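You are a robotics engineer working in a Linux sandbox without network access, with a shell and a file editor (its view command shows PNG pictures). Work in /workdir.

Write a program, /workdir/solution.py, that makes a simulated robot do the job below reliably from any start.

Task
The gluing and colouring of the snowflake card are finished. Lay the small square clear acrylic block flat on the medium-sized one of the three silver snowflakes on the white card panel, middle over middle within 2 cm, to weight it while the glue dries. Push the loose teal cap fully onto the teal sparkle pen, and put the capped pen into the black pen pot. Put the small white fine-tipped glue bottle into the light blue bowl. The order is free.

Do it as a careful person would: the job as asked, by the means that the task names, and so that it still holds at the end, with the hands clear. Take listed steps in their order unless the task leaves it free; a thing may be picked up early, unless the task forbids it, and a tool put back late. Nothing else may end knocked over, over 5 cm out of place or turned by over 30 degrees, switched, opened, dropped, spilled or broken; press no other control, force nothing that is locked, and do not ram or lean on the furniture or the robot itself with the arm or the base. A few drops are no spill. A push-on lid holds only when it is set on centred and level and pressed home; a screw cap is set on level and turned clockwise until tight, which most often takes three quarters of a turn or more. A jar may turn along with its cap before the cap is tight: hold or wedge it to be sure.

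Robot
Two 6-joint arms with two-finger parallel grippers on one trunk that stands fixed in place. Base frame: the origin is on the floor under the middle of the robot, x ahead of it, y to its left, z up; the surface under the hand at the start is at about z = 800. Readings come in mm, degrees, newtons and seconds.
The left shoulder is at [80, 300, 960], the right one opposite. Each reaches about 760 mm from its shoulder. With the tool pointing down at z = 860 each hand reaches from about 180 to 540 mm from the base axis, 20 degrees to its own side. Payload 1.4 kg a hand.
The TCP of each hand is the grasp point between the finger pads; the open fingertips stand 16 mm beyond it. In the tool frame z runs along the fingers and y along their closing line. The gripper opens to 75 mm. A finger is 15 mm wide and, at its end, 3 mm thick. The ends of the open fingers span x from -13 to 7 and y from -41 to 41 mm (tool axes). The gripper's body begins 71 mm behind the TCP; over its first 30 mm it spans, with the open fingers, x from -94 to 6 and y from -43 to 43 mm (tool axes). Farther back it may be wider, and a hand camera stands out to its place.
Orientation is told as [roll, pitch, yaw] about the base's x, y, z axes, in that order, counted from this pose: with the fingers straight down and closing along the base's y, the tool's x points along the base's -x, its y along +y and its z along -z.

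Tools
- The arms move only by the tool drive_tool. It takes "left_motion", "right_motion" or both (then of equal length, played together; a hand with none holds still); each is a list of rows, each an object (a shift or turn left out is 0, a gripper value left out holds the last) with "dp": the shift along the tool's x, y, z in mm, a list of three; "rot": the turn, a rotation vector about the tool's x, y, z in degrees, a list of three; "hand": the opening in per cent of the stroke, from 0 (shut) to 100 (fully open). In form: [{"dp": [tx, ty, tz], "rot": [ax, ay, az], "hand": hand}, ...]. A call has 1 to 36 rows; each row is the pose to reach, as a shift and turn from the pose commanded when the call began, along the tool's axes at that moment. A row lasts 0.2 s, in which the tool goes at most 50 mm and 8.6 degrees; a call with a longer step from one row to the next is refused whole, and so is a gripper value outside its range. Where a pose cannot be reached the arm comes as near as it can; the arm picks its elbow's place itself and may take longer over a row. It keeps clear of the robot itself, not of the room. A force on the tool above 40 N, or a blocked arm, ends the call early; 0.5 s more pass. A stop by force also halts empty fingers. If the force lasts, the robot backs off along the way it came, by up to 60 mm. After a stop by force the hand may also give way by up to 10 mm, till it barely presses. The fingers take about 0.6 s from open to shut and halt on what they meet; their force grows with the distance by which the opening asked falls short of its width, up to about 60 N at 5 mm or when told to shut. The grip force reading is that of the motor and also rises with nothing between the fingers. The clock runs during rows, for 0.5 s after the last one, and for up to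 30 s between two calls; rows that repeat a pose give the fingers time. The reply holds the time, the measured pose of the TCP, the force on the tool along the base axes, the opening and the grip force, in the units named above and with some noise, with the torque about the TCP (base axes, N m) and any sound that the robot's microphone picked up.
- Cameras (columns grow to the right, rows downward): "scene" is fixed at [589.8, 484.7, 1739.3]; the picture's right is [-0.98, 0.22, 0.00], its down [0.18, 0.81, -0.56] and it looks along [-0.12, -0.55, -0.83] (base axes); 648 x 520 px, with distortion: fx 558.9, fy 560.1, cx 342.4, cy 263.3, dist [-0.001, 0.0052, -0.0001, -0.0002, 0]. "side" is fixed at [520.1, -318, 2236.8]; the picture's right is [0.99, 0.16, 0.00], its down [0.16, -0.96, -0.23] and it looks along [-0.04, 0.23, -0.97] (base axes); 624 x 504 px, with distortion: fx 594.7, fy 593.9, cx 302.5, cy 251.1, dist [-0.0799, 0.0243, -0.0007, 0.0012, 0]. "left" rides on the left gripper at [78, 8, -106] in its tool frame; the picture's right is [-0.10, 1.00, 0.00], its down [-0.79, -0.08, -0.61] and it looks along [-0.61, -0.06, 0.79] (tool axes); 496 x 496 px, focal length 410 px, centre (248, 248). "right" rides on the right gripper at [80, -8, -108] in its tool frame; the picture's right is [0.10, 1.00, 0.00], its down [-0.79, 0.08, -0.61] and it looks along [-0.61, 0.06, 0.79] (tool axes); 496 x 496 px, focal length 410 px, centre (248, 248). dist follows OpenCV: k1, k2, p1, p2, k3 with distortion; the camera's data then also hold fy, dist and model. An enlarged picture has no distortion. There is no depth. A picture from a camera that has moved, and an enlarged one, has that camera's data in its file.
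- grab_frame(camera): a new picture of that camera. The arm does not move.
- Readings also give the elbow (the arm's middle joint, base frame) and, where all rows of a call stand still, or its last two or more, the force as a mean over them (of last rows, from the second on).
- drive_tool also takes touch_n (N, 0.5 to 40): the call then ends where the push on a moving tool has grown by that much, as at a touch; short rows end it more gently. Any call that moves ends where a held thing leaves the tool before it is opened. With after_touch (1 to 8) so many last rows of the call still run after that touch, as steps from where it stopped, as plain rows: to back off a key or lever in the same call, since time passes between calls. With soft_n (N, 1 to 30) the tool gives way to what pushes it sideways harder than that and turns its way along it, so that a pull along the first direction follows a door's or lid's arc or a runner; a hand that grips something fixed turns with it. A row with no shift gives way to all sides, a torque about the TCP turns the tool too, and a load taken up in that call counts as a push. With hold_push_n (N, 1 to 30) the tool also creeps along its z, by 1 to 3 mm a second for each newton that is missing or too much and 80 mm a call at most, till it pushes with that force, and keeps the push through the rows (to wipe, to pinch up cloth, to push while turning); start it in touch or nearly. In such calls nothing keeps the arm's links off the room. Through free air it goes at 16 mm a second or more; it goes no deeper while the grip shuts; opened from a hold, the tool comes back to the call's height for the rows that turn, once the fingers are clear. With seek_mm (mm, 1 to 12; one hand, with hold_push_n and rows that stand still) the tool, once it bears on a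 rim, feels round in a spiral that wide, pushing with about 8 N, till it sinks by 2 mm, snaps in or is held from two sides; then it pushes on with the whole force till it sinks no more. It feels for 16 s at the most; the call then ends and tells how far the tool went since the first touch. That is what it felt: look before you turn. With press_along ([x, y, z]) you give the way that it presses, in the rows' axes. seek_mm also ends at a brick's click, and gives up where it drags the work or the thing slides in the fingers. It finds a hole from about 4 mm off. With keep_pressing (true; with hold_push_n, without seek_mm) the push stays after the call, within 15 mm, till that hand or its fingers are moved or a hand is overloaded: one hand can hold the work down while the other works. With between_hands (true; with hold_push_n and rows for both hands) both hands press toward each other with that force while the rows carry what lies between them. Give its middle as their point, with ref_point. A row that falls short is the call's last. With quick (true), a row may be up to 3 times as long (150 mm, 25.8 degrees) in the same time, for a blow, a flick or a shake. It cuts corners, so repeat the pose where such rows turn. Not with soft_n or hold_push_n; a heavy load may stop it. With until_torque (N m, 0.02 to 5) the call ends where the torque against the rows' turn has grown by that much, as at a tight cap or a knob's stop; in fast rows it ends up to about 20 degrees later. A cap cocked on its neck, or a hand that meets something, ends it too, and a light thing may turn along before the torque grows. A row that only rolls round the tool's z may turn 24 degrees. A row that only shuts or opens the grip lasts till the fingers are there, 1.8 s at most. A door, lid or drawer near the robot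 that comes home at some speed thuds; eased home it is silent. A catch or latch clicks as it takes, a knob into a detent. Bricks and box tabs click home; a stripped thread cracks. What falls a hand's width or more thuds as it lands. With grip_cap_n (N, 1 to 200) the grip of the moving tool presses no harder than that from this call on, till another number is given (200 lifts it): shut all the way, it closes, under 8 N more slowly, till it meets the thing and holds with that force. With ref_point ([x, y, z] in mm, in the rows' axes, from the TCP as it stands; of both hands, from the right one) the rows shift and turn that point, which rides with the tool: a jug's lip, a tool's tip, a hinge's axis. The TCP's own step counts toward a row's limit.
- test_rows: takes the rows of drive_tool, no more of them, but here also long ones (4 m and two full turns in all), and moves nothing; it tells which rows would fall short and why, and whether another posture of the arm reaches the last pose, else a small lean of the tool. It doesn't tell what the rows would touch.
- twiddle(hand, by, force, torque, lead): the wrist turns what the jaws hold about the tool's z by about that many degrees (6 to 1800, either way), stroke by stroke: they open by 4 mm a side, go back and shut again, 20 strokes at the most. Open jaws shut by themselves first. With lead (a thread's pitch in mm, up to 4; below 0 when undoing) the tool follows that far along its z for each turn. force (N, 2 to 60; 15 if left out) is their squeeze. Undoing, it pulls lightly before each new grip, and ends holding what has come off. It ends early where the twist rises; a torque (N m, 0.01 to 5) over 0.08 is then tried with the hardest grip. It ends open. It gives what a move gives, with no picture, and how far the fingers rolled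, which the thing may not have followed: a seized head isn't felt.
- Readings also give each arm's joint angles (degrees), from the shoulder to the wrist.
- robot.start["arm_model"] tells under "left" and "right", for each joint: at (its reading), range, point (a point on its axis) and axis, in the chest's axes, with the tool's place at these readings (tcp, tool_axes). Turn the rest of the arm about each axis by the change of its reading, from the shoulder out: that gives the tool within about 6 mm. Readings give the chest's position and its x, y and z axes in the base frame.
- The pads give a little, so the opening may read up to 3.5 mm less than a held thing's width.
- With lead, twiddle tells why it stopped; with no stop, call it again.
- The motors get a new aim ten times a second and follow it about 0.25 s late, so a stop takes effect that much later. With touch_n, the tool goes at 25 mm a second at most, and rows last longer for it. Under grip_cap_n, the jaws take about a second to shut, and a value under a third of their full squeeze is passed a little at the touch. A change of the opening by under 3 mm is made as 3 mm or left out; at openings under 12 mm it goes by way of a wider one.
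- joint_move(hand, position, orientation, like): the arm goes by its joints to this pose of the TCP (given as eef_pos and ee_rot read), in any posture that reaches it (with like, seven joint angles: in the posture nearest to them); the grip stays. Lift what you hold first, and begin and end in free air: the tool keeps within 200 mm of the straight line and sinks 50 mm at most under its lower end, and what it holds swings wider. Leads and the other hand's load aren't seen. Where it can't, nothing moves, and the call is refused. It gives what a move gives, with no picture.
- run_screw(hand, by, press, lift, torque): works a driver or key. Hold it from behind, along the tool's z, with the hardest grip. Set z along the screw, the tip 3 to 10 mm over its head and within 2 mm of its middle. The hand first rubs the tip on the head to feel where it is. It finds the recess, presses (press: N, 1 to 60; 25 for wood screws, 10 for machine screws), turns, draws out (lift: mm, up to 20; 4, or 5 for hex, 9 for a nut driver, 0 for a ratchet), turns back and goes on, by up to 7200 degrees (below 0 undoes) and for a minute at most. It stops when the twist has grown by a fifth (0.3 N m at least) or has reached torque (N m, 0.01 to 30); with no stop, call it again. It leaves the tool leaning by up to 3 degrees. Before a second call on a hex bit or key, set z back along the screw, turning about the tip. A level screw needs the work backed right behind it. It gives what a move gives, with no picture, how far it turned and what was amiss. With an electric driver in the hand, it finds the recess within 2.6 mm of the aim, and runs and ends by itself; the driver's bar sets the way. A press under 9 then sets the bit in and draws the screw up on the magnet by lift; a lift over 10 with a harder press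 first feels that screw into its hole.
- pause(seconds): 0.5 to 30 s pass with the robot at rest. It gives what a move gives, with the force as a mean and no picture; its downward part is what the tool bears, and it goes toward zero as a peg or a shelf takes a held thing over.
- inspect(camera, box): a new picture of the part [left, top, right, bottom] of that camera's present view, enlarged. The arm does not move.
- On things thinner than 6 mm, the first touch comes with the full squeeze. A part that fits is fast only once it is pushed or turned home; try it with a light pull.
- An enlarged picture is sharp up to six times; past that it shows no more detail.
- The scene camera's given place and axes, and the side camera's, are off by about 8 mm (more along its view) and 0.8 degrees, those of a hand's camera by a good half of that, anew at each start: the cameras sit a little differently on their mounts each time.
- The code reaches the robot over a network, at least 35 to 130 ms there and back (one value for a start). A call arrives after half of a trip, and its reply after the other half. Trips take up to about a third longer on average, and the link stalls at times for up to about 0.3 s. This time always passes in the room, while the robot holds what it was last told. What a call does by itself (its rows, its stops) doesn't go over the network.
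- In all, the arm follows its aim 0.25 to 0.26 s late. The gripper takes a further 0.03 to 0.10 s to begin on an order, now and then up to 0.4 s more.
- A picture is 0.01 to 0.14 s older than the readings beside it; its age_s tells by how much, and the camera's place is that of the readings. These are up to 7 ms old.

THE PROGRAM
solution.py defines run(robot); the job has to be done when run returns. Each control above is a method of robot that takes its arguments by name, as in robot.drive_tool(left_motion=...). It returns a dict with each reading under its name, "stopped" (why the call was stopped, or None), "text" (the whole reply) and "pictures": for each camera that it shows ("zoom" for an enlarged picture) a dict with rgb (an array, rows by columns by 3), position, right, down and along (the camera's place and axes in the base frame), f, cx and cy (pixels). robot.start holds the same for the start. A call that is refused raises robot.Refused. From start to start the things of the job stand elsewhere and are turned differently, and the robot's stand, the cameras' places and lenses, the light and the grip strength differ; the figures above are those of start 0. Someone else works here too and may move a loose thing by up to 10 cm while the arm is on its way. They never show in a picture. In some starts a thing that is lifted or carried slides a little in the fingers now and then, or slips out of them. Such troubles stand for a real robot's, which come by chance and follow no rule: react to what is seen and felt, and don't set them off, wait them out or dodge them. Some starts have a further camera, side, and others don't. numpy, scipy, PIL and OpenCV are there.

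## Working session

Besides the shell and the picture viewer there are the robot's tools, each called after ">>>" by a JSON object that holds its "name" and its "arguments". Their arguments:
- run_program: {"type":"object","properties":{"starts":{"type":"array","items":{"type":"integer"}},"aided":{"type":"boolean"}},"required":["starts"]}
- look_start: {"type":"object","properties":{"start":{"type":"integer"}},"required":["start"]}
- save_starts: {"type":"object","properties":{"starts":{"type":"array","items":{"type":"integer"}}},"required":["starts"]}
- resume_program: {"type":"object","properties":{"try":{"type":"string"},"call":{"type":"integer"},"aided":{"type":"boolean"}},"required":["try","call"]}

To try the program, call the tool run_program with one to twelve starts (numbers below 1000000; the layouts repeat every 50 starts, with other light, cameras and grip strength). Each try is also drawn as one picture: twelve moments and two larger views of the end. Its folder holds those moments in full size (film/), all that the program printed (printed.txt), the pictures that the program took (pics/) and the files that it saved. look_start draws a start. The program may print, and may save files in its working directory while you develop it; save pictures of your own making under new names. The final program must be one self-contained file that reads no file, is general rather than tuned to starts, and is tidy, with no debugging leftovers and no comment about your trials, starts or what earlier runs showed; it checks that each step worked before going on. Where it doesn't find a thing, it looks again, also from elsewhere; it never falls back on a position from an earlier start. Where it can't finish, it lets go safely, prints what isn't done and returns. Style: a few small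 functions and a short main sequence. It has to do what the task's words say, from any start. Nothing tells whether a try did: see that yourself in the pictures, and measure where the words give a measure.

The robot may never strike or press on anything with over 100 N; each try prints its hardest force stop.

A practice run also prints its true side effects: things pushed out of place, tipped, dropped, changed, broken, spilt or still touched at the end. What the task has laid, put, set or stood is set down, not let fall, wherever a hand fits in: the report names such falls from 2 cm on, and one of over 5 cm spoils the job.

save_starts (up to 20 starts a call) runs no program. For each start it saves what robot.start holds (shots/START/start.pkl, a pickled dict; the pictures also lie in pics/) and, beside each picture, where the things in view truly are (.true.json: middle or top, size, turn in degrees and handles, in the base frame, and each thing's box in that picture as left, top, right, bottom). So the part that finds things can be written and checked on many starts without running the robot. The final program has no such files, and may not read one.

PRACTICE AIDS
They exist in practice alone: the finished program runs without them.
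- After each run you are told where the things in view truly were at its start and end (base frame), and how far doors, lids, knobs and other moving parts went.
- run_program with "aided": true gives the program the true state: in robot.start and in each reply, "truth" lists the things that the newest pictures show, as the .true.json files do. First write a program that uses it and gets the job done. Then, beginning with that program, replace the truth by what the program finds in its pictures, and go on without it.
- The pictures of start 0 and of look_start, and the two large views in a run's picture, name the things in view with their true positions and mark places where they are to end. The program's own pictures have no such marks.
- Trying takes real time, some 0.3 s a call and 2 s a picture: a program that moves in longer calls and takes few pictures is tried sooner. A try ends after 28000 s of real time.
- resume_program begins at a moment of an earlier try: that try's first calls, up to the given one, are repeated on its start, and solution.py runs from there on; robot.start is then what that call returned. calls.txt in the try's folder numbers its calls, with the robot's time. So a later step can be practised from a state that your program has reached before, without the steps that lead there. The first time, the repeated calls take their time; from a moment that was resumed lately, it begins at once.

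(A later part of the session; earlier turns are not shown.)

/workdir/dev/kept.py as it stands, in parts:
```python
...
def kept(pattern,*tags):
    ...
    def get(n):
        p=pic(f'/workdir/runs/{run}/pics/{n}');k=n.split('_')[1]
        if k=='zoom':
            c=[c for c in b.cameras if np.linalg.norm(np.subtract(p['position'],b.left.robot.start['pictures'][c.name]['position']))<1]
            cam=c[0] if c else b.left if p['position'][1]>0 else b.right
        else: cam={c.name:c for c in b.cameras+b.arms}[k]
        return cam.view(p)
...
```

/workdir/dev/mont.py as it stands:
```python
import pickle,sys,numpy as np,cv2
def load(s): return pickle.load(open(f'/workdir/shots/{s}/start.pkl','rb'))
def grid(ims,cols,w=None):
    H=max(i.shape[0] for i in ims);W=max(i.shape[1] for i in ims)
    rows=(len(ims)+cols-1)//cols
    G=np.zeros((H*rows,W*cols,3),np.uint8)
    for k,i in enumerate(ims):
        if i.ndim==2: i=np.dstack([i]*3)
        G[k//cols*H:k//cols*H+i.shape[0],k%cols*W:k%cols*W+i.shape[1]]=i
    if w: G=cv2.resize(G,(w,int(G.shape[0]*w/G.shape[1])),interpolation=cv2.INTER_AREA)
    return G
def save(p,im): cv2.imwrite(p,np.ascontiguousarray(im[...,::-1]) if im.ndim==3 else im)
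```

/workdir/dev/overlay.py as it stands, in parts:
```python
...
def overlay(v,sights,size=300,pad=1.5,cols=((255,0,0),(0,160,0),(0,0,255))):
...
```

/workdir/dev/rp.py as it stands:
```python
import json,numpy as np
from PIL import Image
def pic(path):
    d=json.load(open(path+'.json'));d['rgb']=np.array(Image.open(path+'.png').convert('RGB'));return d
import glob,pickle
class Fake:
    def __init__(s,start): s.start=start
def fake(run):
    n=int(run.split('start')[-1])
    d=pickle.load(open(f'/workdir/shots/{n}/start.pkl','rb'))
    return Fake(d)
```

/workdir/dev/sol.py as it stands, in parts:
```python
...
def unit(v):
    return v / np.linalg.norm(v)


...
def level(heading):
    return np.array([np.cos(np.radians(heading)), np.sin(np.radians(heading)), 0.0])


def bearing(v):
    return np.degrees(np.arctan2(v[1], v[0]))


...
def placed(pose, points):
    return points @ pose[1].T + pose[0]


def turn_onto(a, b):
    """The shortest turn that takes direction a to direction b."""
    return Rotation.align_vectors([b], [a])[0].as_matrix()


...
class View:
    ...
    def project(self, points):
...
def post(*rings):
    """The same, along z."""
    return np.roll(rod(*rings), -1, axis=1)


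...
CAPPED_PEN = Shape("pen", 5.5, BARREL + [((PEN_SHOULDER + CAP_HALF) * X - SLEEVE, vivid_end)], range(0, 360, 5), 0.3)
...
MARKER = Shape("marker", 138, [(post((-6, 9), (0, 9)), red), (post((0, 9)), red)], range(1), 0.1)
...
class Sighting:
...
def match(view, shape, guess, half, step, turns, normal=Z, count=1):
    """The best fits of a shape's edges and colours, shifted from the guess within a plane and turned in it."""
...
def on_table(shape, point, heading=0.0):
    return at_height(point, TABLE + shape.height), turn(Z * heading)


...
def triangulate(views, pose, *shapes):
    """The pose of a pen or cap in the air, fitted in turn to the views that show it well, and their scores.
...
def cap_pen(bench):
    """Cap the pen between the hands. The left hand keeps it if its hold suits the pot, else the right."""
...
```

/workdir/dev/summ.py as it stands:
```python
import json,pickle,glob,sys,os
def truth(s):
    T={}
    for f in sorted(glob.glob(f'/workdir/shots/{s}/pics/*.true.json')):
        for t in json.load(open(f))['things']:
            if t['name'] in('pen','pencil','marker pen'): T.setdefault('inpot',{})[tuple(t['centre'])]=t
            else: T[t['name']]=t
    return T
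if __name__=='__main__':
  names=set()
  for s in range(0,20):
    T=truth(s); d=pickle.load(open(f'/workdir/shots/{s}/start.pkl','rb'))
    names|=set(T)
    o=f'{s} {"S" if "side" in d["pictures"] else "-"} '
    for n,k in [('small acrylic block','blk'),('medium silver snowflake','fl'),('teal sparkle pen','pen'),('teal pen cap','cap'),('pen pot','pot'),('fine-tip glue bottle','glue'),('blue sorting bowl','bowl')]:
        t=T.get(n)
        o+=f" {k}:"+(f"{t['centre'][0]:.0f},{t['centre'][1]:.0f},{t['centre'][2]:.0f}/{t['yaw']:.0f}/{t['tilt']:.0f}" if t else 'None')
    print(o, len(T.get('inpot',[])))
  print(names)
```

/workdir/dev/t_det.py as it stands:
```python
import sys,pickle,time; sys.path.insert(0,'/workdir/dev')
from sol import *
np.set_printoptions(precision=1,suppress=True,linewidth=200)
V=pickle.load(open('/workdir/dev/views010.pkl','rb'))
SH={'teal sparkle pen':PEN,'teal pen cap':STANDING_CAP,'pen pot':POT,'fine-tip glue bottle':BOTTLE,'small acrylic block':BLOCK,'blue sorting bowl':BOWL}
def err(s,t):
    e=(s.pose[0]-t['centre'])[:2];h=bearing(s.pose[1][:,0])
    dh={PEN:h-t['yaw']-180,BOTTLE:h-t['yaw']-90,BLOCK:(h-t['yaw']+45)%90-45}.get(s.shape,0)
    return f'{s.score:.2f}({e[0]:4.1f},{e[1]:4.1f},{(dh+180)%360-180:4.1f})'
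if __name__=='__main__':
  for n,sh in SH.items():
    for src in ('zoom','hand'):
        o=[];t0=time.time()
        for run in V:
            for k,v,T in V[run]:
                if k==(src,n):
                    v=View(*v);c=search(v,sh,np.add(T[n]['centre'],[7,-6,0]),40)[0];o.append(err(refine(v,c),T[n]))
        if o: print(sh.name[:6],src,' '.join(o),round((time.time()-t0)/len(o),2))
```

```bash
cd /workdir; grep -n "def POTLOG" -A12 dev/devlog.py; python3 - <<'EOF'
import glob,re,numpy as np
for f in sorted(glob.glob('/workdir/runs/04[5-7]_*/log.txt')+glob.glob('/workdir/runs/050_*/log.txt')):
    t=open(f).read()
    m=re.findall(r'pot (5|13) est butt \[(.*?)\] true butt \[(.*?)\]',t)
    h=re.findall(r'hold pen (\[.*?\]) \[(.*?)\]',t[t.rfind('== cap_pen'):])
    o=[]
    for n,e,tr in m:
        e,tr=np.array(e.split(),float),np.array(tr.split(),float);o.append(f"{n}: est {e[:2].round()} err {(tr-e).round()}")
    q=re.findall(r'== cap_pen.*',t)
    print(f.split('/')[-2],*o,[a for a,b in h], 'MOVED' if 'MOVED marker' in t else '')
EOF
```

```text
81:def POTLOG(bench,h):
82-    TRUTH.clear();note_truth(bench.left.robot.grab_frame(camera='scene'));p,c,pot=TRUTH.get('teal sparkle pen'),TRUTH.get('teal pen cap'),TRUTH.get('pen pot')
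83-    H=bench.left.holding();e=placed(H,X*-70)-at_height(bench.seen['pen pot'].pose[0],803)
84-    if p and c and pot: a,b=np.array(p['centre']),np.array(c['centre']);LOG('  pot',h,'est butt',e,'true butt',a+(a-b)*70/56.5-at_height(pot['centre'],803),'mid',a-at_height(pot['centre'],803))
045_start56 5: est [8. 3.] err [-2. -2.  1.] 13: est [5. 2.] err [ 0. -2.  2.] ['[0.49, 0.56]'] 
045_start57 5: est [5. 5.] err [-1. -0.  0.] 13: est [4. 3.] err [0. 1. 1.] ['[0.44, 0.61]'] 
045_start58 5: est [5. 7.] err [4. 1. 2.] 13: est [2. 2.] err [4. 3. 3.] ['[0.39, 0.51]'] 
045_start59 5: est [8. 5.] err [ 1. -1.  0.] 13: est [4. 2.] err [4. 1. 1.] ['[0.45, 0.48]'] 
045_start60 5: est [-4.  9.] err [2. 3. 1.] 13: est [-1.  4.] err [0. 4. 4.] ['[0.42, 0.27]'] 
045_start61 5: est [-2. -9.] err [2. 2. 1.] 13: est [-0. -4.] err [-1.  1.  0.] ['[0.44, 0.6]'] 
045_start62 5: est [5. 8.] err [ 5. -4.  2.] 13: est [4. 3.] err [ 4. -3.  5.] ['[0.38, 0.54]'] 
045_start63 5: est [-4. -9.] err [0. 0. 1.] 13: est [-2. -4.] err [ 1. -0.  0.] ['[0.42, 0.25]'] 
045_start64 5: est [-6. -8.] err [ 4. -2.  4.] 13: est [-1. -3.] err [ 5. -2.  3.] ['[0.4, 0.59]'] 
045_start65 5: est [-3.  9.] err [ 0. -2.  4.] 13: est [-2.  3.] err [ 0. -4.  1.] ['[0.48, 0.43]'] 
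045_start66 5: est [ 4. -6.] err [ 5. -1.  3.] 13: est [ 4. -4.] err [ 5. -1.  2.] ['[0.43, 0.6]'] 
045_start67 5: est [ 5. -7.] err [1. 3. 2.] 13: est [ 3. -2.] err [ 2. -1.  0.] ['[0.36, 0.51]'] 
046_start64 5: est [-7. -7.] err [ 4. -3.  3.] 13: est [-4. -4.] err [ 2. -3.  3.] ['[0.43, 0.52]'] 
046_start68 5: est [-1.  9.] err [ 1. -0.  0.] 13: est [2. 4.] err [ 1. -1.  2.] ['[0.53, 0.46]'] 
046_start69 5: est [-8. -3.] err [ 3. -4.  1.] 13: est [-2. -1.] err [ 3. -4.  4.] ['[0.46, 0.45]'] 
046_start70 5: est [7. 6.] err [ 2.  2. -1.] 13: est [2. 3.] err [2. 3. 0.] ['[0.41, 0.58]'] 
046_start71 5: est [ 4. -7.] err [1. 1. 2.] 13: est [ 4. -2.] err [ 3. -0.  2.] ['[0.45, 0.54]'] 
046_start72 5: est [-10.   1.] err [2. 1. 0.] 13: est [-4.  2.] err [3. 1. 1.] ['[0.42, 0.5]'] 
046_start73 5: est [8. 3.] err [ 1. -1.  0.] 13: est [4. 1.] err [1. 1. 0.] ['[0.44, 0.41]'] 
046_start74 5: est [8. 3.] err [0. 1. 6.] 13: est [3. 1.] err [-0.  1.  4.] ['[0.51, 0.3]'] 
046_start75 5: est [5. 7.] err [-1. -0.  1.] 13: est [3. 3.] err [-0.  0.  2.] ['[0.49, 0.56]'] 
046_start76 5: est [ 9. -4.] err [1. 1. 2.] 13: est [ 5. -0.] err [3. 2. 1.] ['[0.47, 0.58]'] 
046_start77 5: est [-7.  3.] err [6. 3. 5.] 13: est [-4.  0.] err [6. 2. 4.] ['[0.26, 0.36]'] 
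046_start78 5: est [-8.  6.] err [-2. -2.  2.] 13: est [-2.  2.] err [-1. -2.  2.] ['[0.5, 0.48]'] 
047_start122 5: est [-9.  0.] err [ 1. -0.  2.] 13: est [-4.  0.] err [2. 0. 0.] ['[0.48, 0.5]'] 
047_start79 5: est [ 0. -1.] err [-0.  1.  0.] 13: est [2. 0.] err [ 0. -0.  1.] ['[0.46, 0.56]'] 
047_start80 5: est [ -1. -10.] err [ 1. -3.  2.] 13: est [-1. -4.] err [ 4. -4.  2.] ['[0.44, 0.48]'] 
047_start81 5: est [-0. -9.] err [ 3. -2. -0.] 13: est [ 4. -2.] err [ 4. -3.  0.] ['[0.42, 0.49]'] 
047_start82 5: est [-2. -9.] err [ 1. -4.  2.] 13: est [ 1. -5.] err [ 1. -5.  2.] ['[0.46, 0.5]'] 
047_start83 5: est [-5.  7.] err [1. 3. 2.] 13: est [-1.  4.] err [2. 3. 2.] ['[0.26, 0.31]'] 
047_start84 5: est [-8.  7.] err [ 6. -2.  7.] 13: est [-2.  2.] err [ 6. -0.  7.] ['[0.36, 0.63]'] 
047_start85 5: est [-9. -1.] err [-0.  2.  3.] 13: est [-5. -0.] err [-1.  2.  3.] ['[0.44, 0.46]'] 
047_start86 5: est [-9.  4.] err [-1.  3. -1.] 13: est [-2.  0.] err [0. 3. 0.] ['[0.47, 0.47]'] 
047_start87 5: est [-7. -6.] err [5. 3. 1.] 13: est [ 0. -3.] err [4. 3. 2.] ['[0.38, 0.55]'] MOVED
047_start88 5: est [10. -2.] err [-1.  1.  2.] 13: est [ 4. -2.] err [-1. -1.  1.] ['[0.4, 0.57]'] 
047_start89 5: est [-6.  8.] err [-2.  2.  1.] 13: est [-1.  3.] err [-1.  4.  1.] ['[0.52, 0.48]'] 
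050_start101 5: est [-1. -8.] err [1. 1. 2.] 13: est [ 0. -4.] err [ 1. -0.  2.] ['[0.5, 0.44]'] 
050_start105 5: est [8. 2.] err [6. 2. 0.] 13: est [4. 1.] err [5. 4. 2.] ['[0.41, 0.46]'] 
050_start112 5: est [5. 9.] err [ 3. -4.  2.] 13: est [3. 3.] err [ 5. -2.  2.] ['[0.46, 0.55]'] 
050_start118 5: est [0. 9.] err [4. 0. 1.] 13: est [1. 4.] err [ 5. -2.  2.] ['[0.36, 0.45]'] 
050_start127 5: est [-8.  4.] err [-5. -0.  5.] 13: est [-4.  2.] err [-3.  1.  5.] ['[0.39, 0.1]', '[0.4, 0.1]'] 
050_start130 5: est [ -1. -10.] err [ 3. -4.  2.] 13: est [-1. -3.] err [ 3. -2.  2.] ['[0.43, 0.45]'] 
050_start33 5: est [-5.  8.] err [ 3. -3.  1.] 13: est [1. 4.] err [ 2. -3.  2.] ['[0.32, 0.55]'] 
050_start34 5: est [-8.  5.] err [ 8. -4.  4.] 13: est [40. -8.] err [-25.   9.   7.] ['[0.3, 0.6]'] MOVED
050_start77 5: est [-8.  5.] err [6. 1. 4.] 13: est [-4.  2.] err [6. 2. 5.] ['[0.28, 0.4]'] 
050_start83 5: est [-6.  8.] err [1. 2. 2.] 13: est [-1.  3.] err [1. 2. 4.] ['[0.28, 0.32]'] 
050_start84 5: est [-6.  6.] err [ 6. -1.  4.] 13: est [-5.  1.] err [ 6. -0.  4.] ['[0.3, 0.59]'] MOVED
050_start89 5: est [-5.  8.] err [ 3. -2.  2.] 13: est [-3.  3.] err [ 3. -3.  2.] ['[0.32, 0.62]'] 
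```

```bash
cd /workdir/dev; cat kept.py; sed -n 1,30p k47.py; cat overlay.py | head -30
```

```text
import sys,glob,pickle;sys.path.insert(0,'/workdir/dev')
from sol import *
from mont import grid,save
np.set_printoptions(precision=1,suppress=True,linewidth=200)
def kept(pattern,*tags):
    for d in sorted(glob.glob(f'/workdir/runs/{pattern}/keep.pkl')):
        f=open(d,'rb')
        while True:
            try: tag,views,T,*more=pickle.load(f)
            except EOFError: break
            if tag in tags:
                vs=[View({**p,'rgb':cv2.imdecode(p['rgb'],1)},pose,g) for p,pose,g in views]
                yield (d.split('/')[-2],tag,vs,T,*more)
def draw(v,shape,pose,col=(255,0,0)):
    im=v.picture['rgb'].copy()
    for pts,_ in shape.parts:
        px=v.project(placed(pose,pts));cv2.polylines(im,[cv2.convexHull(np.int32(px*8))],True,col,1,cv2.LINE_AA,3)
    return im
import json
from rp import pic,fake
from summ import truth
def runviews(run):
    """all pictures of a run as (name, View)"""
    st=pickle.load(open(f'/workdir/runs/{run}/state.pkl','rb'));b=Bench(fake(run))
    for a,e,g in zip(b.arms,st['errors'],st['grey']): a.errors,a.grey=e,g
    for c,(e,g) in zip(b.cameras,st['cams']): c.error,c.grey=e,g
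    b.flake=st['flake'];b.mat=b.flake+MAT_MIDDLE;out=[]
    for f in sorted(glob.glob(f'/workdir/runs/{run}/pics/*.png'),key=lambda f:int(f.split('/')[-1].split('_')[0])):
        n=f.split('/')[-1][:-4];out.append(n)
    def get(n):
        p=pic(f'/workdir/runs/{run}/pics/{n}');k=n.split('_')[1]
        if k=='zoom':
            c=[c for c in b.cameras if np.linalg.norm(np.subtract(p['position'],b.left.robot.start['pictures'][c.name]['position']))<1]
            cam=c[0] if c else b.left if p['position'][1]>0 else b.right
        else: cam={c.name:c for c in b.cameras+b.arms}[k]
        return cam.view(p)
    return b,out,get
from kept import *
ims=[]
for pat in ('047_start89','047_start84'):
  for run,tag,vs,T,name,pose in kept(pat,'tri'):
    if name!='cap': continue
    t=T.get('teal pen cap');p,s=triangulate(vs,CAP,pose)
    print(run,pose[0],'->',p[0],np.round(s,2).tolist(),t and (t['centre'],t['yaw'],t['tilt']))
    for v in vs:
        im=draw(v,CAP,pose);v2=View({**v.picture,'rgb':im},v.pose,v.grey);im=draw(v2,CAP,p,(255,255,0))
        c=v.project(pose[0]).astype(int).clip(80,416);ims.append(cv2.resize(im[c[1]-80:c[1]+80,c[0]-80:c[0]+80],(400,400),interpolation=cv2.INTER_CUBIC))
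save('/workdir/v/k47.png',grid(ims[:12],4))
from sol import *
def overlay(v,sights,size=300,pad=1.5,cols=((255,0,0),(0,160,0),(0,0,255))):
    px=v.project(sights[0].shape.points()@sights[0].pose[1].T+sights[0].pose[0]);c=(px.min(0)+px.max(0))/2;h=np.ptp(px,axis=0).max()*pad/2
    k=size/2/h;M=np.array([[k,0,size/2-k*(c[0]-.5)-.5],[0,k,size/2-k*(c[1]-.5)-.5]])
    im=cv2.warpAffine(v.picture['rgb'],M,(size,size),flags=cv2.INTER_CUBIC)
    for s,col in zip(sights,cols):
        for pts,_ in s.shape.parts:
            p=(v.project(pts@s.pose[1].T+s.pose[0])-c)*k+size/2-.5
            for q in cv2.convexHull(p.astype(np.float32))[:,0] if len(pts)<=8 else []: cv2.circle(im,tuple(int(round(a)) for a in q),2,col,-1)
            if len(pts)>8: cv2.polylines(im,[cv2.convexHull(np.rint(p*16).astype(np.int32))],True,col,1,cv2.LINE_AA,4)
    return im
```

```bash
cd /workdir/dev; cat > k48.py <<'EOF'
from kept import *
from overlay import overlay
ims=[]
for pat in ('050_start34','050_start77','050_start101','050_start105'):
  for run,tag,vs,T,name,pose in kept(pat,'tri'):
    if name!='pen' or vs[0].picture['rgb'].shape[0]!=496 or np.linalg.norm(vs[1].pose[0]-pose[0])<500: continue
    p,s=triangulate(vs,pose,CAPPED_PEN)
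    a,b=np.array(T['teal sparkle pen']['centre']),np.array(T['teal pen cap']['centre'])
    tp=(a,turn_onto(p[1][:,0],unit(b-a))@p[1])
    print(run,np.round(s,2),'fit-true mid',p[0]-a,'cap',placed(p,56.5*X)-b,'prior-true mid',pose[0]-a,'cap',placed(pose,56.5*X)-b,'left ray',unit(p[0]-vs[0].pose[0]).round(2).tolist(),'scene ray',unit(p[0]-vs[1].pose[0]).round(2).tolist(),p[1][:,0].round(2).tolist())
    for v in vs: ims.append(overlay(v,[Sighting(CAPPED_PEN,p),Sighting(CAPPED_PEN,tp)],400,1.2))
save('/workdir/v/k48.png',grid(ims[:12],4))
EOF
timeout 300 python3 k48.py
```

```text
050_start34 [0.3 0.6] fit-true mid [-3.3  1.8 -3.9] cap [-1.2  1.4 -2.4] prior-true mid [-0.  -1.6 -5.5] cap [ 2.7 -1.4 -4. ] left ray [0.67, -0.46, -0.59] scene ray [-0.68, 0.36, -0.64] [-0.01, -0.01, 1.0]
050_start77 [0.3 0.4] fit-true mid [ 0.1 -0.8 -4.5] cap [ 1.6 -0.6 -4. ] prior-true mid [ 4.4  1.7 -4.6] cap [ 5.6  3.2 -4.2] left ray [0.62, -0.49, -0.61] scene ray [-0.5, -0.08, -0.86] [-0.03, -0.02, 1.0]
050_start101 [0.5 0.4] fit-true mid [ 0.3 -0.1 -1.1] cap [-0.4  0.6 -0.9] prior-true mid [1.7 2.7 0.5] cap [0.  4.5 0.7] left ray [0.74, 0.12, -0.66] scene ray [-0.56, 0.24, -0.79] [-0.08, -0.04, 1.0]
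050_start105 [0.4 0.5] fit-true mid [-2.2 -0.7 -0.6] cap [-0.2 -0.2  0.4] prior-true mid [ 0.8  3.2 -1.4] cap [ 3.8  3.8 -0.2] left ray [0.76, 0.07, -0.64] scene ray [-0.48, -0.29, -0.83] [-0.12, -0.01, 0.99]
```

View /workdir/v/k48.png

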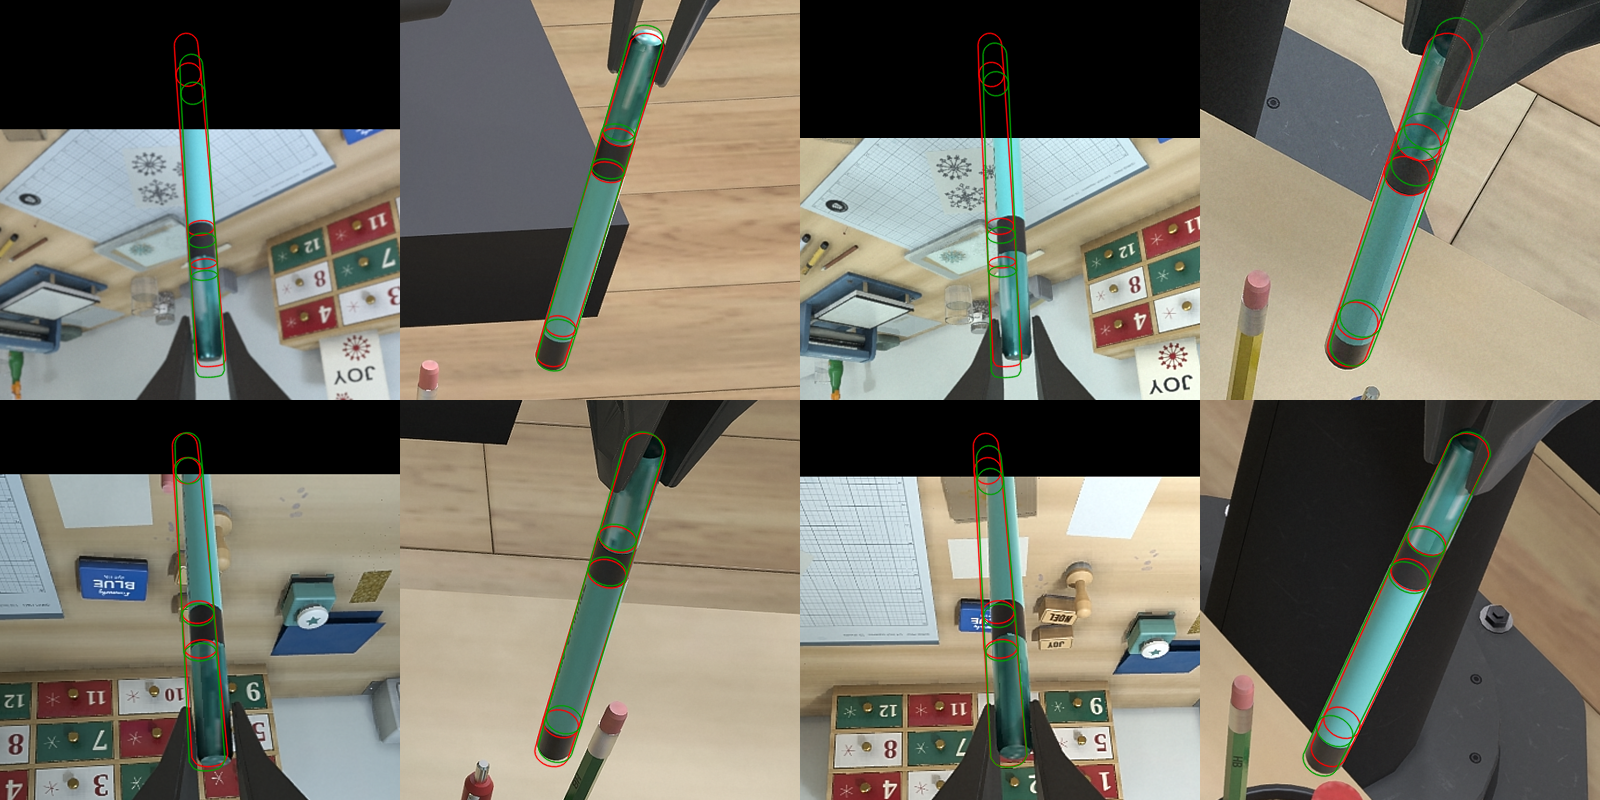

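```bash
cd /workdir; python3 - <<'EOF'
import json,glob,numpy as np
for s in (34,1,27):
    T={}
    for f in glob.glob(f'shots/{s}/pics/*.true.json'):
        d=json.load(open(f));d=d['things'] if isinstance(d,dict) else d
        for t in d: T[t['name'],tuple(t['centre'])]=t
    pot=[t for k,t in T.items() if k[0]=='pen pot'][0]
    print(pot)
    for k,t in T.items():
        o=np.subtract(t['centre'],pot['centre'])
        if np.hypot(*o[:2])<45 and t is not pot: print('  ',k[0],round(float(np.hypot(*o[:2])),1),round(np.degrees(np.arctan2(o[1],o[0]))),t['centre'][2],{a:b for a,b in t.items() if a not in('name','centre','box')})
EOF
cat runs/050_start34/calls.txt | awk '{print substr($0,1,150)}' | sed -n '345,385p'
```

```text
{'name': 'pen pot', 'centre': [393.0, 289.0, 849.0], 'size': [80.0, 80.0, 98.0], 'yaw': 154.0, 'tilt': 0, 'foot_top_z': [800.0, 898.0], 'box': [0, 0, 243, 64]}
   pencil 31.6 35 889.0 {'size': [172.0, 8.0, 8.0], 'yaw': -144.0, 'tilt': 83, 'foot_top_z': [803.0, 975.0]}
   marker pen 16.6 -33 871.0 {'size': [135.0, 20.0, 18.0], 'yaw': -99.0, 'tilt': 90, 'foot_top_z': [804.0, 939.0]}
   pen 29.2 96 875.0 {'size': [142.0, 12.0, 10.0], 'yaw': -86.0, 'tilt': 83, 'foot_top_z': [803.0, 946.0]}
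   pen 28.0 -88 875.0 {'size': [142.0, 12.0, 10.0], 'yaw': 90.0, 'tilt': 91, 'foot_top_z': [803.0, 946.0]}
   pen 28.2 153 875.0 {'size': [142.0, 12.0, 10.0], 'yaw': -24.0, 'tilt': 97, 'foot_top_z': [803.0, 946.0]}
   pencil 31.6 -145 889.0 {'size': [172.0, 8.0, 8.0], 'yaw': 35.0, 'tilt': 96, 'foot_top_z': [803.0, 975.0]}
{'name': 'pen pot', 'centre': [455.0, 393.0, 849.0], 'size': [80.0, 80.0, 98.0], 'yaw': -88.0, 'tilt': 0, 'foot_top_z': [800.0, 898.0], 'box': [337, 292, 379, 401]}
   pen 28.8 -146 875.0 {'size': [142.0, 12.0, 10.0], 'yaw': 32.0, 'tilt': 83, 'foot_top_z': [803.0, 946.0]}
   pencil 31.3 153 889.0 {'size': [172.0, 8.0, 8.0], 'yaw': -26.0, 'tilt': 83, 'foot_top_z': [803.0, 975.0]}
   pen 28.0 -90 875.0 {'size': [142.0, 12.0, 10.0], 'yaw': 94.0, 'tilt': 97, 'foot_top_z': [803.0, 946.0]}
   marker pen 17.0 87 871.0 {'size': [135.0, 20.0, 18.0], 'yaw': 19.0, 'tilt': 90, 'foot_top_z': [804.0, 939.0]}
   pencil 31.8 -28 889.0 {'size': [172.0, 8.0, 8.0], 'yaw': 153.0, 'tilt': 96, 'foot_top_z': [803.0, 975.0]}
   pen 27.8 30 875.0 {'size': [142.0, 12.0, 10.0], 'yaw': -152.0, 'tilt': 91, 'foot_top_z': [803.0, 946.0]}
{'name': 'pen pot', 'centre': [473.0, 250.0, 849.0], 'size': [80.0, 80.0, 98.0], 'yaw': 161.0, 'tilt': 0, 'foot_top_z': [800.0, 898.0], 'box': [147, 301, 253, 470]}
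   pen 27.9 159 875.0 {'size': [142.0, 12.0, 10.0], 'yaw': -17.0, 'tilt': 97, 'foot_top_z': [803.0, 946.0]}
   pencil 31.9 -139 889.0 {'size': [172.0, 8.0, 8.0], 'yaw': 42.0, 'tilt': 96, 'foot_top_z': [803.0, 975.0]}
   pen 28.9 104 875.0 {'size': [142.0, 12.0, 10.0], 'yaw': -79.0, 'tilt': 83, 'foot_top_z': [803.0, 946.0]}
   pen 28.4 -80 875.0 {'size': [142.0, 12.0, 10.0], 'yaw': 97.0, 'tilt': 91, 'foot_top_z': [803.0, 946.0]}
   marker pen 16.6 -25 871.0 {'size': [135.0, 20.0, 18.0], 'yaw': -92.0, 'tilt': 90, 'foot_top_z': [804.0, 939.0]}
   pencil 31.9 41 889.0 {'size': [172.0, 8.0, 8.0], 'yaw': -137.0, 'tilt': 83, 'foot_top_z': [803.0, 975.0]}
345 434.2 s drive_tool
346 435.8 s drive_tool
347 445.6 s drive_tool
348 452.1 s drive_tool
349 452.8 s drive_tool
350 452.9 s inspect
351 453.0 s inspect
352 453.7 s inspect
353 453.8 s inspect
354 458.3 s drive_tool
355 459.0 s drive_tool
356 459.1 s grab_frame
357 459.2 s inspect
358 459.8 s inspect
359 460.7 s drive_tool
360 461.6 s drive_tool
361 462.6 s drive_tool
362 463.8 s drive_tool
363 464.9 s drive_tool
364 465.0 s grab_frame
365 466.0 s drive_tool
366 467.1 s drive_tool
367 468.3 s drive_tool
368 469.5 s drive_tool
369 470.6 s drive_tool
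370 471.9 s drive_tool
371 473.1 s drive_tool
372 474.6 s drive_tool
373 474.8 s grab_frame
374 476.0 s drive_tool
375 476.9 s drive_tool
376 478.5 s drive_tool
377 481.9 s drive_tool
378 482.0 s inspect
379 482.2 s inspect
380 482.2 s inspect
381 482.4 s inspect
382 486.2 s drive_tool
383 491.6 s drive_tool
384 492.3 s drive_tool
385 492.4 s grab_frame
```

```bash
cd /workdir/dev; cat > k48b.py <<'EOF'
from kept import *
rows=[]
for pat in ('04[5-7]_*','050_*'):
  seen=set()
  for run,tag,vs,T,name,pose in kept(pat,'tri'):
    if name!='pen' or len(vs)<2 or np.linalg.norm(vs[1].pose[0]-pose[0])<500 or run in seen: continue
    seen.add(run)
    a,b=np.array(T['teal sparkle pen']['centre']),np.array(T['teal pen cap']['centre'])
    ray=pose[0]-vs[0].pose[0];h=level(bearing(ray));n=np.cross(Z,h);F=np.array([h,n,Z])
    tilt=np.degrees(F@(unit(b-a)-pose[1][:,0]))[:2]
    butt=a+(a-b)*70/56.5
    rows.append(np.r_[tilt,F@(b-placed(pose,56.5*X)),F@(butt-placed(pose,-70*X)),bearing(h),bearing(pose[0]-vs[1].pose[0])]);print(run,rows[-1])
R=np.array(rows);print(R.mean(0),R.std(0))
EOF
timeout 500 python3 k48b.py
```

```text
045_start56 [   1.1    0.5   -3.5   -0.7    0.7   -6.2   -1.8    2.4   20.5 -126.1]
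045_start57 [   0.4    1.8   -3.2   -2.6    2.1   -4.2   -6.7    2.    28.  -119.5]
045_start58 [   1.2   -1.8   -1.7   -6.9    2.1   -4.6   -3.1    4.7  -19.1 -176.5]
045_start59 [ -0.8   0.6  -8.2  -0.2  -2.   -6.6  -1.3   0.3  17.9 120.2]
045_start60 [  -1.3   -2.    -4.2   -2.7    1.5   -1.4    1.6    2.3  -28.1 -132.1]
045_start61 [   1.    -3.8   -4.7   -5.    -0.1   -6.9    3.4    0.7   -5.  -155.1]
045_start62 [ -0.1  -0.5  -4.8  -4.6   3.3  -4.9  -3.5   5.7 -12.7 123.2]
045_start63 [  2.8  -3.   -2.2  -5.5   1.6  -8.3   1.    2.5  -2.7 -98.7]
045_start64 [ -1.   -1.9  -1.8  -3.2   4.2   0.4   1.1   5.  -14.5 128.1]
045_start65 [ -0.6  -2.9  -1.9  -3.6   0.6  -0.8   2.7   2.7 -16.6  82.2]
045_start66 [ -1.9  -1.7  -4.5  -3.    0.9  -0.6   0.6   3.  -47.6 149.9]
045_start67 [   1.2   -3.8   -1.8   -5.6    0.8   -4.7    2.4    3.6  -37.4 -125.4]
046_start64 [ -1.7  -1.2  -2.3  -2.3   4.4   1.4   0.4   6.    2.1 128.4]
046_start68 [ -0.1  -1.9  -6.1  -2.7   1.4  -6.1   1.3   4.4  -5.7 121. ]
046_start69 [  0.5   0.5  -5.7   0.6   4.6  -6.8  -0.5   5.2  11.7 114.6]
046_start70 [  -2.    -1.2   -5.3   -2.3    2.1   -0.9    0.2    3.5   31.  -145.2]
046_start71 [  -0.5    3.9   -4.1    0.1    3.4   -3.4   -8.5    5.8  -22.2 -158.6]
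046_start72 [  2.   -2.1  -5.4  -0.4  -0.2  -9.9   4.    1.3  -2.9 125.4]
046_start73 [   1.    -0.8   -1.    -2.5    0.8   -3.5   -0.7    3.1   10.4 -107.9]
046_start74 [ -0.2  -1.7  -3.3  -2.    4.   -2.9   1.8   4.6  11.5 -54.9]
046_start75 [   1.4    0.    -8.5   -3.9    2.9  -12.    -3.9    3.5   17.4 -133.7]
046_start76 [  0.6   0.6  -2.6  -0.2   0.8  -4.2  -1.6   2.2 -18.3 175.4]
046_start77 [  -0.9   -1.1   -4.8   -5.8    5.5   -2.8   -3.4    6.6  -38.  -171.6]
046_start78 [  -0.8    0.5   -5.     0.5    1.1   -3.5   -0.6    2.5  -16.  -148.5]
047_start122 [  0.9  -0.3  -5.    1.4   1.   -7.2   1.9   1.5  -5.2 132.6]
047_start79 [  -5.6    0.9   -5.    -3.     0.8    7.2   -5.     3.3   -1.1 -113.1]
047_start80 [ -0.3  -1.1  -5.   -2.3   2.2  -4.3   0.1   3.1  -8.5 118.6]
047_start81 [ -0.2  -0.5  -3.   -0.5   0.1  -2.8   0.7   2.8  30.5 126.2]
047_start82 [ -0.5  -2.8  -4.3  -2.9   1.4  -3.5   3.    3.6  -4.6 108.1]
047_start83 [  -0.9   -4.    -5.4   -6.2    2.9   -3.6    2.4    6.   -43.7 -132.3]
047_start84 [  1.2   0.6  -0.2   0.7   6.2  -2.8  -0.7   7.3 -31.7 159. ]
047_start85 [   2.6   -4.     1.5   -5.3    0.3   -4.4    3.4    1.8    2.3 -133.3]
047_start86 [  -1.3   -0.6   -3.5   -3.6    1.    -0.8   -2.3    3.7  -27.6 -122.7]
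047_start87 [  -2.5   -0.3   -7.7   -2.6    2.4   -2.8   -1.9    5.6   18.  -141.9]
047_start88 [  2.9  -3.9  -0.7  -3.9   1.5  -7.1   4.7   1.4 -14.2 133.4]
047_start89 [  2.7  -0.1  -2.5  -0.6   2.5  -9.   -0.8   4.4 -33.8 116.9]
050_start101 [  1.3  -2.1  -0.8  -4.4  -0.7  -3.8   0.2  -0.3  10.1 155.9]
050_start105 [  -3.2   -0.2   -4.2   -3.3    0.2    2.6   -2.8    2.9    6.6 -149.3]
050_start112 [  1.9  -1.3  -2.5  -5.7   0.   -6.9  -2.8   0.5 -10.5 119.8]
050_start118 [ -1.7   1.3  -3.3   0.4   1.6   0.1  -2.4   4.6   7.2 137.1]
050_start127 [   2.7   -0.3   -4.3   -6.4    3.8  -10.2   -5.7    4.9  -28.4 -102.1]
050_start130 [  2.   -1.   -2.1  -3.5  -0.1  -6.6  -1.4   0.7  -0.9 106. ]
050_start33 [ -0.4  -2.   -4.5  -5.6   2.6  -3.9  -1.3   5.7 -38.8 102.9]
050_start34 [ -2.2  -1.8  -3.   -0.4   4.    1.7   3.4   7.4 -34.8 152.3]
050_start77 [  -0.1   -1.9   -2.6   -5.9    4.2   -2.4   -1.7    5.2  -36.5 -171.4]
050_start83 [   2.4   -4.8   -0.7   -7.3    0.2   -6.1    3.     2.9  -38.2 -133.3]
050_start84 [ -0.7   0.8  -2.1   0.    5.8  -0.5  -1.6   6.9 -36.  159. ]
050_start89 [  0.9  -0.3  -2.8  -2.3   1.8  -4.8  -1.8   2.4 -43.9 116.3]
[  0.1  -1.1  -3.5  -2.9   1.9  -3.9  -0.5   3.6 -10.4   3.3] [  1.7   1.7   2.    2.3   1.8   3.5   2.8   1.9  21.5 132.6]
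```

```bash
cd /workdir/dev; cat > k48c.py <<'EOF'
from kept import *
from multiprocessing import Pool
def job(x):
    run,vs,T,pose=x
    a,b=np.array(T['teal sparkle pen']['centre']),np.array(T['teal pen cap']['centre'])
    A=triangulate(vs,pose,CAPPED_PEN);B=triangulate(vs[1:],pose,CAPPED_PEN);L=triangulate(vs[:1],pose,CAPPED_PEN)
    return run,a,b,pose,A,B,L,vs[1].pose[0],vs[0].pose[0]
J=[]
for pat in ('04[5-7]_*','050_*'):
  seen=set()
  for run,tag,vs,T,name,pose in kept(pat,'tri'):
    if name!='pen' or len(vs)<2 or np.linalg.norm(vs[1].pose[0]-pose[0])<500 or run in seen: continue
    seen.add(run);J.append((run,vs,T,pose))
with Pool(2) as P: R=P.map(job,J)
pickle.dump(R,open('/tmp/hang.pkl','wb'))
EOF
timeout 550 python3 k48c.py; cat > k48d.py <<'EOF'
from kept import *
R=pickle.load(open('/tmp/hang.pkl','rb'));E={}
for run,a,b,pose,A,B,L,eye,leye in R:
    if B[1][0]<0.2: print(run,'unseen');continue
    butt=a+(a-b)*70/56.5;bt=lambda p: placed(p,-70*X)
    E.setdefault('prior',[]).append(butt-bt(pose));E.setdefault('A',[]).append(butt-bt(A[0]));E.setdefault('B',[]).append(butt-bt(B[0]));E.setdefault('L',[]).append(butt-bt(L[0]))
    for nm,ref in (('pri',pose),('L',L[0])):
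      for dz in (0,3):
        p=bt(B[0]);r=p-eye;p=p+r*(bt(ref)[2]+dz-p[2])/r[2];E.setdefault(f'C{nm}{dz}',[]).append(butt-p)
for k,e in E.items():
    e=np.array(e);h=np.linalg.norm(e[:,:2],axis=1);print(k,e.mean(0),e.std(0),'rms',np.sqrt((h**2).mean()).round(1),np.sort(h)[-6:])
EOF
python3 k48d.py
```

```text
045_start63 unseen
046_start74 unseen
050_start127 unseen
prior [-3.3  0.1  3.6] [3.4 3.3 2. ] rms 5.7 [ 8.5  8.8  9.   9.2 10.6 12.6]
A [-0.2 -0.8  2.4] [2.4 2.1 1.4] rms 3.3 [5.  5.2 5.2 6.1 6.3 6.4]
B [-1.   0.7  1.6] [2.9 2.4 1.4] rms 3.9 [5.8 6.2 6.4 7.9 8.2 8.2]
L [-3.1 -1.8  4.4] [3.5 2.2 1.9] rms 5.4 [ 7.   7.9  8.2  9.   9.1 12.3]
Cpri0 [0.2 0.2 3.6] [3.2 3.2 2. ] rms 4.6 [6.6 6.7 6.8 7.2 7.3 8.2]
Cpri3 [-1.6  1.3  0.6] [3.4 3.1 2. ] rms 5.0 [ 7.5  7.5  7.8 10.  10.3 11.5]
CL0 [ 0.8 -0.1  4.4] [3.2 3.6 1.9] rms 4.9 [7.3 7.3 7.6 7.9 8.4 9.1]
CL3 [-1.   1.   1.4] [3.3 2.8 1.9] rms 4.6 [6.6 6.8 7.2 8.4 8.7 9.8]
```

```bash
cd /workdir/dev; cat t_marker.py; sed -n '/== cap_pen/,/== put_pen/p' ../runs/047_start79/log.txt | cut -c1-200; ls ../runs/047_start79/pics | tail -32 | grep png | tr '\n' ' '
```

```text
from t_det import *
from mont import *
from overlay import overlay
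from summ import truth
ims=[]
for run in V:
    for k,v,T in V[run]:
        if k[1]=='pen pot':
            v=View(*v);s=int(str(run).split('start')[-1]);TT=truth(s);pot=refine(v,search(v,POT,T['pen pot']['centre'],20)[0])
            m=[t for t in TT['inpot'].values() if 'marker' in t['name']][0];d=np.subtract(m['centre'],TT['pen pot']['centre'])[:2]
            f=match(v,MARKER,on_table(MARKER,pot.pose[0]),24,1.0,[0])[0]
            print(run,k[0],round(f.score,2),(f.pose[0]-pot.pose[0])[:2],d);ims.append(overlay(v,[f],250,2.5))
save('../v/a.png',grid(ims,5))
== cap_pen 366s [ 7. 45. 59. 69. 23. 66.] [-16. -35. 109.  61.  79. -17.]
373s inspect scene pen pot@[447.5 285.5 898. ]/0:0.44 -> pen pot@[447.5 285.5 898. ]/0:0.44 cpu0.1
  teal scene 0
  teal side 7
   hold pen [0.46, 0.56] [ 1.6  0.  -3.9  0.  -2.9 -4. ]
380s inspect scene pen pot@[447.5 285.5 898. ]/0:0.44 -> pen pot@[447.5 285.5 898. ]/0:0.43 cpu0.1
  pot 5 est butt [  0.2  -0.9 138.3] true butt [  0.    0.  138.6] mid [  0.   0. 208.]
  pot 13 est butt [ 1.9  0.4 10.4] true butt [ 2.   0.  11.6] mid [ 2.  0. 81.]
407s inspect scene pen pot@[447.5 285.5 898. ]/0:0.44 -> pen pot@[447.5 285.5 898. ]/0:0.35 cpu0.1
  teal scene 534
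== put_pen_in_pot 407s [-16. -30. 107.  63.  79. -10.] [-16. -35. 109.  61.  79. -17.]
318_zoom.png 319_zoom.png 320_zoom.png 321_zoom.png 322_zoom.png 323_zoom.png 324_zoom.png 325_zoom.png 326_zoom.png 327_zoom.png 332_left.png 341_left.png 344_zoom.png 348_left.png 360_zoom.png 361_zoom.png 
```

```bash
cd /workdir/dev; sed -n '1,/return b,out,get/p' k47.py | sed -n '/^import json/,$p' > /tmp/rv.txt; grep -c "def runviews" kept.py; cat > k48e.py <<'EOF'
from kept import *
from overlay import overlay
from summ import truth
ims=[]
for d in sorted(glob.glob('/workdir/runs/04[5-7]_*')+glob.glob('/workdir/runs/050_*')):
    run=d.split('/')[-1];b,names,get=runviews(run);st=pickle.load(open(d+'/state.pkl','rb'));pot=st['seen']['pen pot'][1]
    want=placed(pot,post((-20,50),(60,50)));best=None
    lefts=[i for i,n in enumerate(names) if n.endswith('right')]
    for n in names[lefts[-1]-12 if False else 0:]:
        if 'zoom' not in n: continue
        j=json.load(open(f'{d}/pics/{n}.json'))
        if np.linalg.norm(np.subtract(j['position'],b.left.robot.start['pictures']['scene']['position']))>1: continue
        v=get(n);px=v.project(want);size=np.array(v.picture['rgb'].shape[1::-1]);e=np.linalg.norm((px.min(0)+px.max(0))/2-size/2)+abs((np.ptp(px,axis=0)/size).max()-1)*300
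        if best is None or e<best[0]: best=e,n,v
    v=best[2];f=match(v,MARKER,on_table(MARKER,pot[0]),22,1.0,[0])[0]
    TT=truth(int(run.split('start')[1])%50);m=[t for t in TT['inpot'].values() if 'marker' in t['name']];dd=np.subtract(m[0]['centre'],TT['pen pot']['centre'])[:2] if m else None
    print(run,best[1],round(best[0]),round(float(f.score),2),(f.pose[0]-pot[0])[:2],dd,flush=True)
    if f.score<0.2: ims.append(overlay(v,[f],300,5))
save('../v/k48.png',grid(ims,4))
EOF
timeout 570 python3 k48e.py
```

```text
1
045_start56 264_zoom 2 0.42 [-14.  -7.] [-14.  -8.]
045_start57 252_zoom 4 0.56 [-13. -10.] [-13. -11.]
045_start58 256_zoom 2 0.49 [ -9. -14.] [ -7. -15.]
045_start59 270_zoom 113 0.22 [-13.  -8.] [-12. -11.]
045_start60 291_zoom 7 0.51 [  5. -15.] [  6. -15.]
045_start61 320_zoom 2 0.41 [ 4. 13.] [ 5. 16.]
045_start62 307_zoom 80 0.43 [ -7. -13.] [ -5. -16.]
045_start63 302_zoom 5 0.47 [ 7. 14.] [ 7. 15.]
045_start64 353_zoom 88 0.58 [ 9. 13.] [10. 13.]
045_start65 253_zoom 124 0.34 [  7. -13.] [  8. -15.]
045_start66 257_zoom 62 0.21 [-11.  13.] [-11.  13.]
045_start67 251_zoom 6 0.21 [-10.  13.] [-11.  12.]
046_start64 273_zoom 88 0.57 [ 9. 13.] [10. 13.]
046_start68 256_zoom 81 0.43 [  0. -15.] [  2. -17.]
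046_start69 260_zoom 120 0.34 [15.  4.] [16.  4.]
046_start70 250_zoom 1 0.44 [-10. -12.] [-10. -13.]
046_start71 255_zoom 4 0.42 [-9. 12.] [-11.  13.]
046_start72 251_zoom 33 0.48 [14. -3.] [16. -3.]
046_start73 257_zoom 8 0.41 [-15.  -4.] [-16.  -5.]
046_start74 255_zoom 5 0.49 [-15.  -6.] [-14.  -9.]
046_start75 270_zoom 1 0.24 [ -7. -13.] [ -7. -15.]
046_start76 261_zoom 17 0.41 [-16.   7.] [-15.   8.]
046_start77 304_zoom 1 0.35 [13. -9.] [15. -7.]
046_start78 269_zoom 1 0.5 [14. -7.] [15. -7.]
047_start122 248_zoom 49 0.25 [14. -2.] [16. -3.]
047_start79 260_zoom 3 0.08 [14. -7.] [15. -7.]
047_start80 252_zoom 110 0.48 [ 1. 17.] [ 1. 17.]
047_start81 255_zoom 59 0.48 [ 0. 17.] [ 1. 17.]
047_start82 263_zoom 102 0.53 [ 2. 17.] [ 2. 17.]
047_start83 308_zoom 2 0.49 [  8. -13.] [  9. -14.]
047_start84 314_zoom 15 0.18 [12. -9.] [14. -9.]
047_start85 242_zoom 5 0.46 [17.  1.] [17.  1.]
047_start86 254_zoom 3 0.49 [14. -6.] [16. -3.]
047_start87 254_zoom 4 0.41 [10.  9.] [12. 12.]
047_start88 294_zoom 13 0.52 [-16.   6.] [-16.   4.]
047_start89 599_zoom 31 0.37 [  9. -11.] [ 11. -13.]Traceback (most recent call last):
  File "/workdir/dev/k48e.py", line 6, in <module>
    run=d.split('/')[-1];b,names,get=runviews(run);st=pickle.load(open(d+'/state.pkl','rb'));pot=st['seen']['pen pot'][1]
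                                     ~~~~~~~~^^^^^
  File "/workdir/dev/kept.py", line 24, in runviews
    st=pickle.load(open(f'/workdir/runs/{run}/state.pkl','rb'));b=Bench(fake(run))
                                                                        ~~~~^^^^^
  File "/workdir/dev/rp.py", line 10, in fake
    d=pickle.load(open(f'/workdir/shots/{n}/start.pkl','rb'))
                  ~~~~^^^^^^^^^^^^^^^^^^^^^^^^^^^^^^^^^^^^^^
FileNotFoundError: [Errno 2] No such file or directory: '/workdir/shots/101/start.pkl'
```

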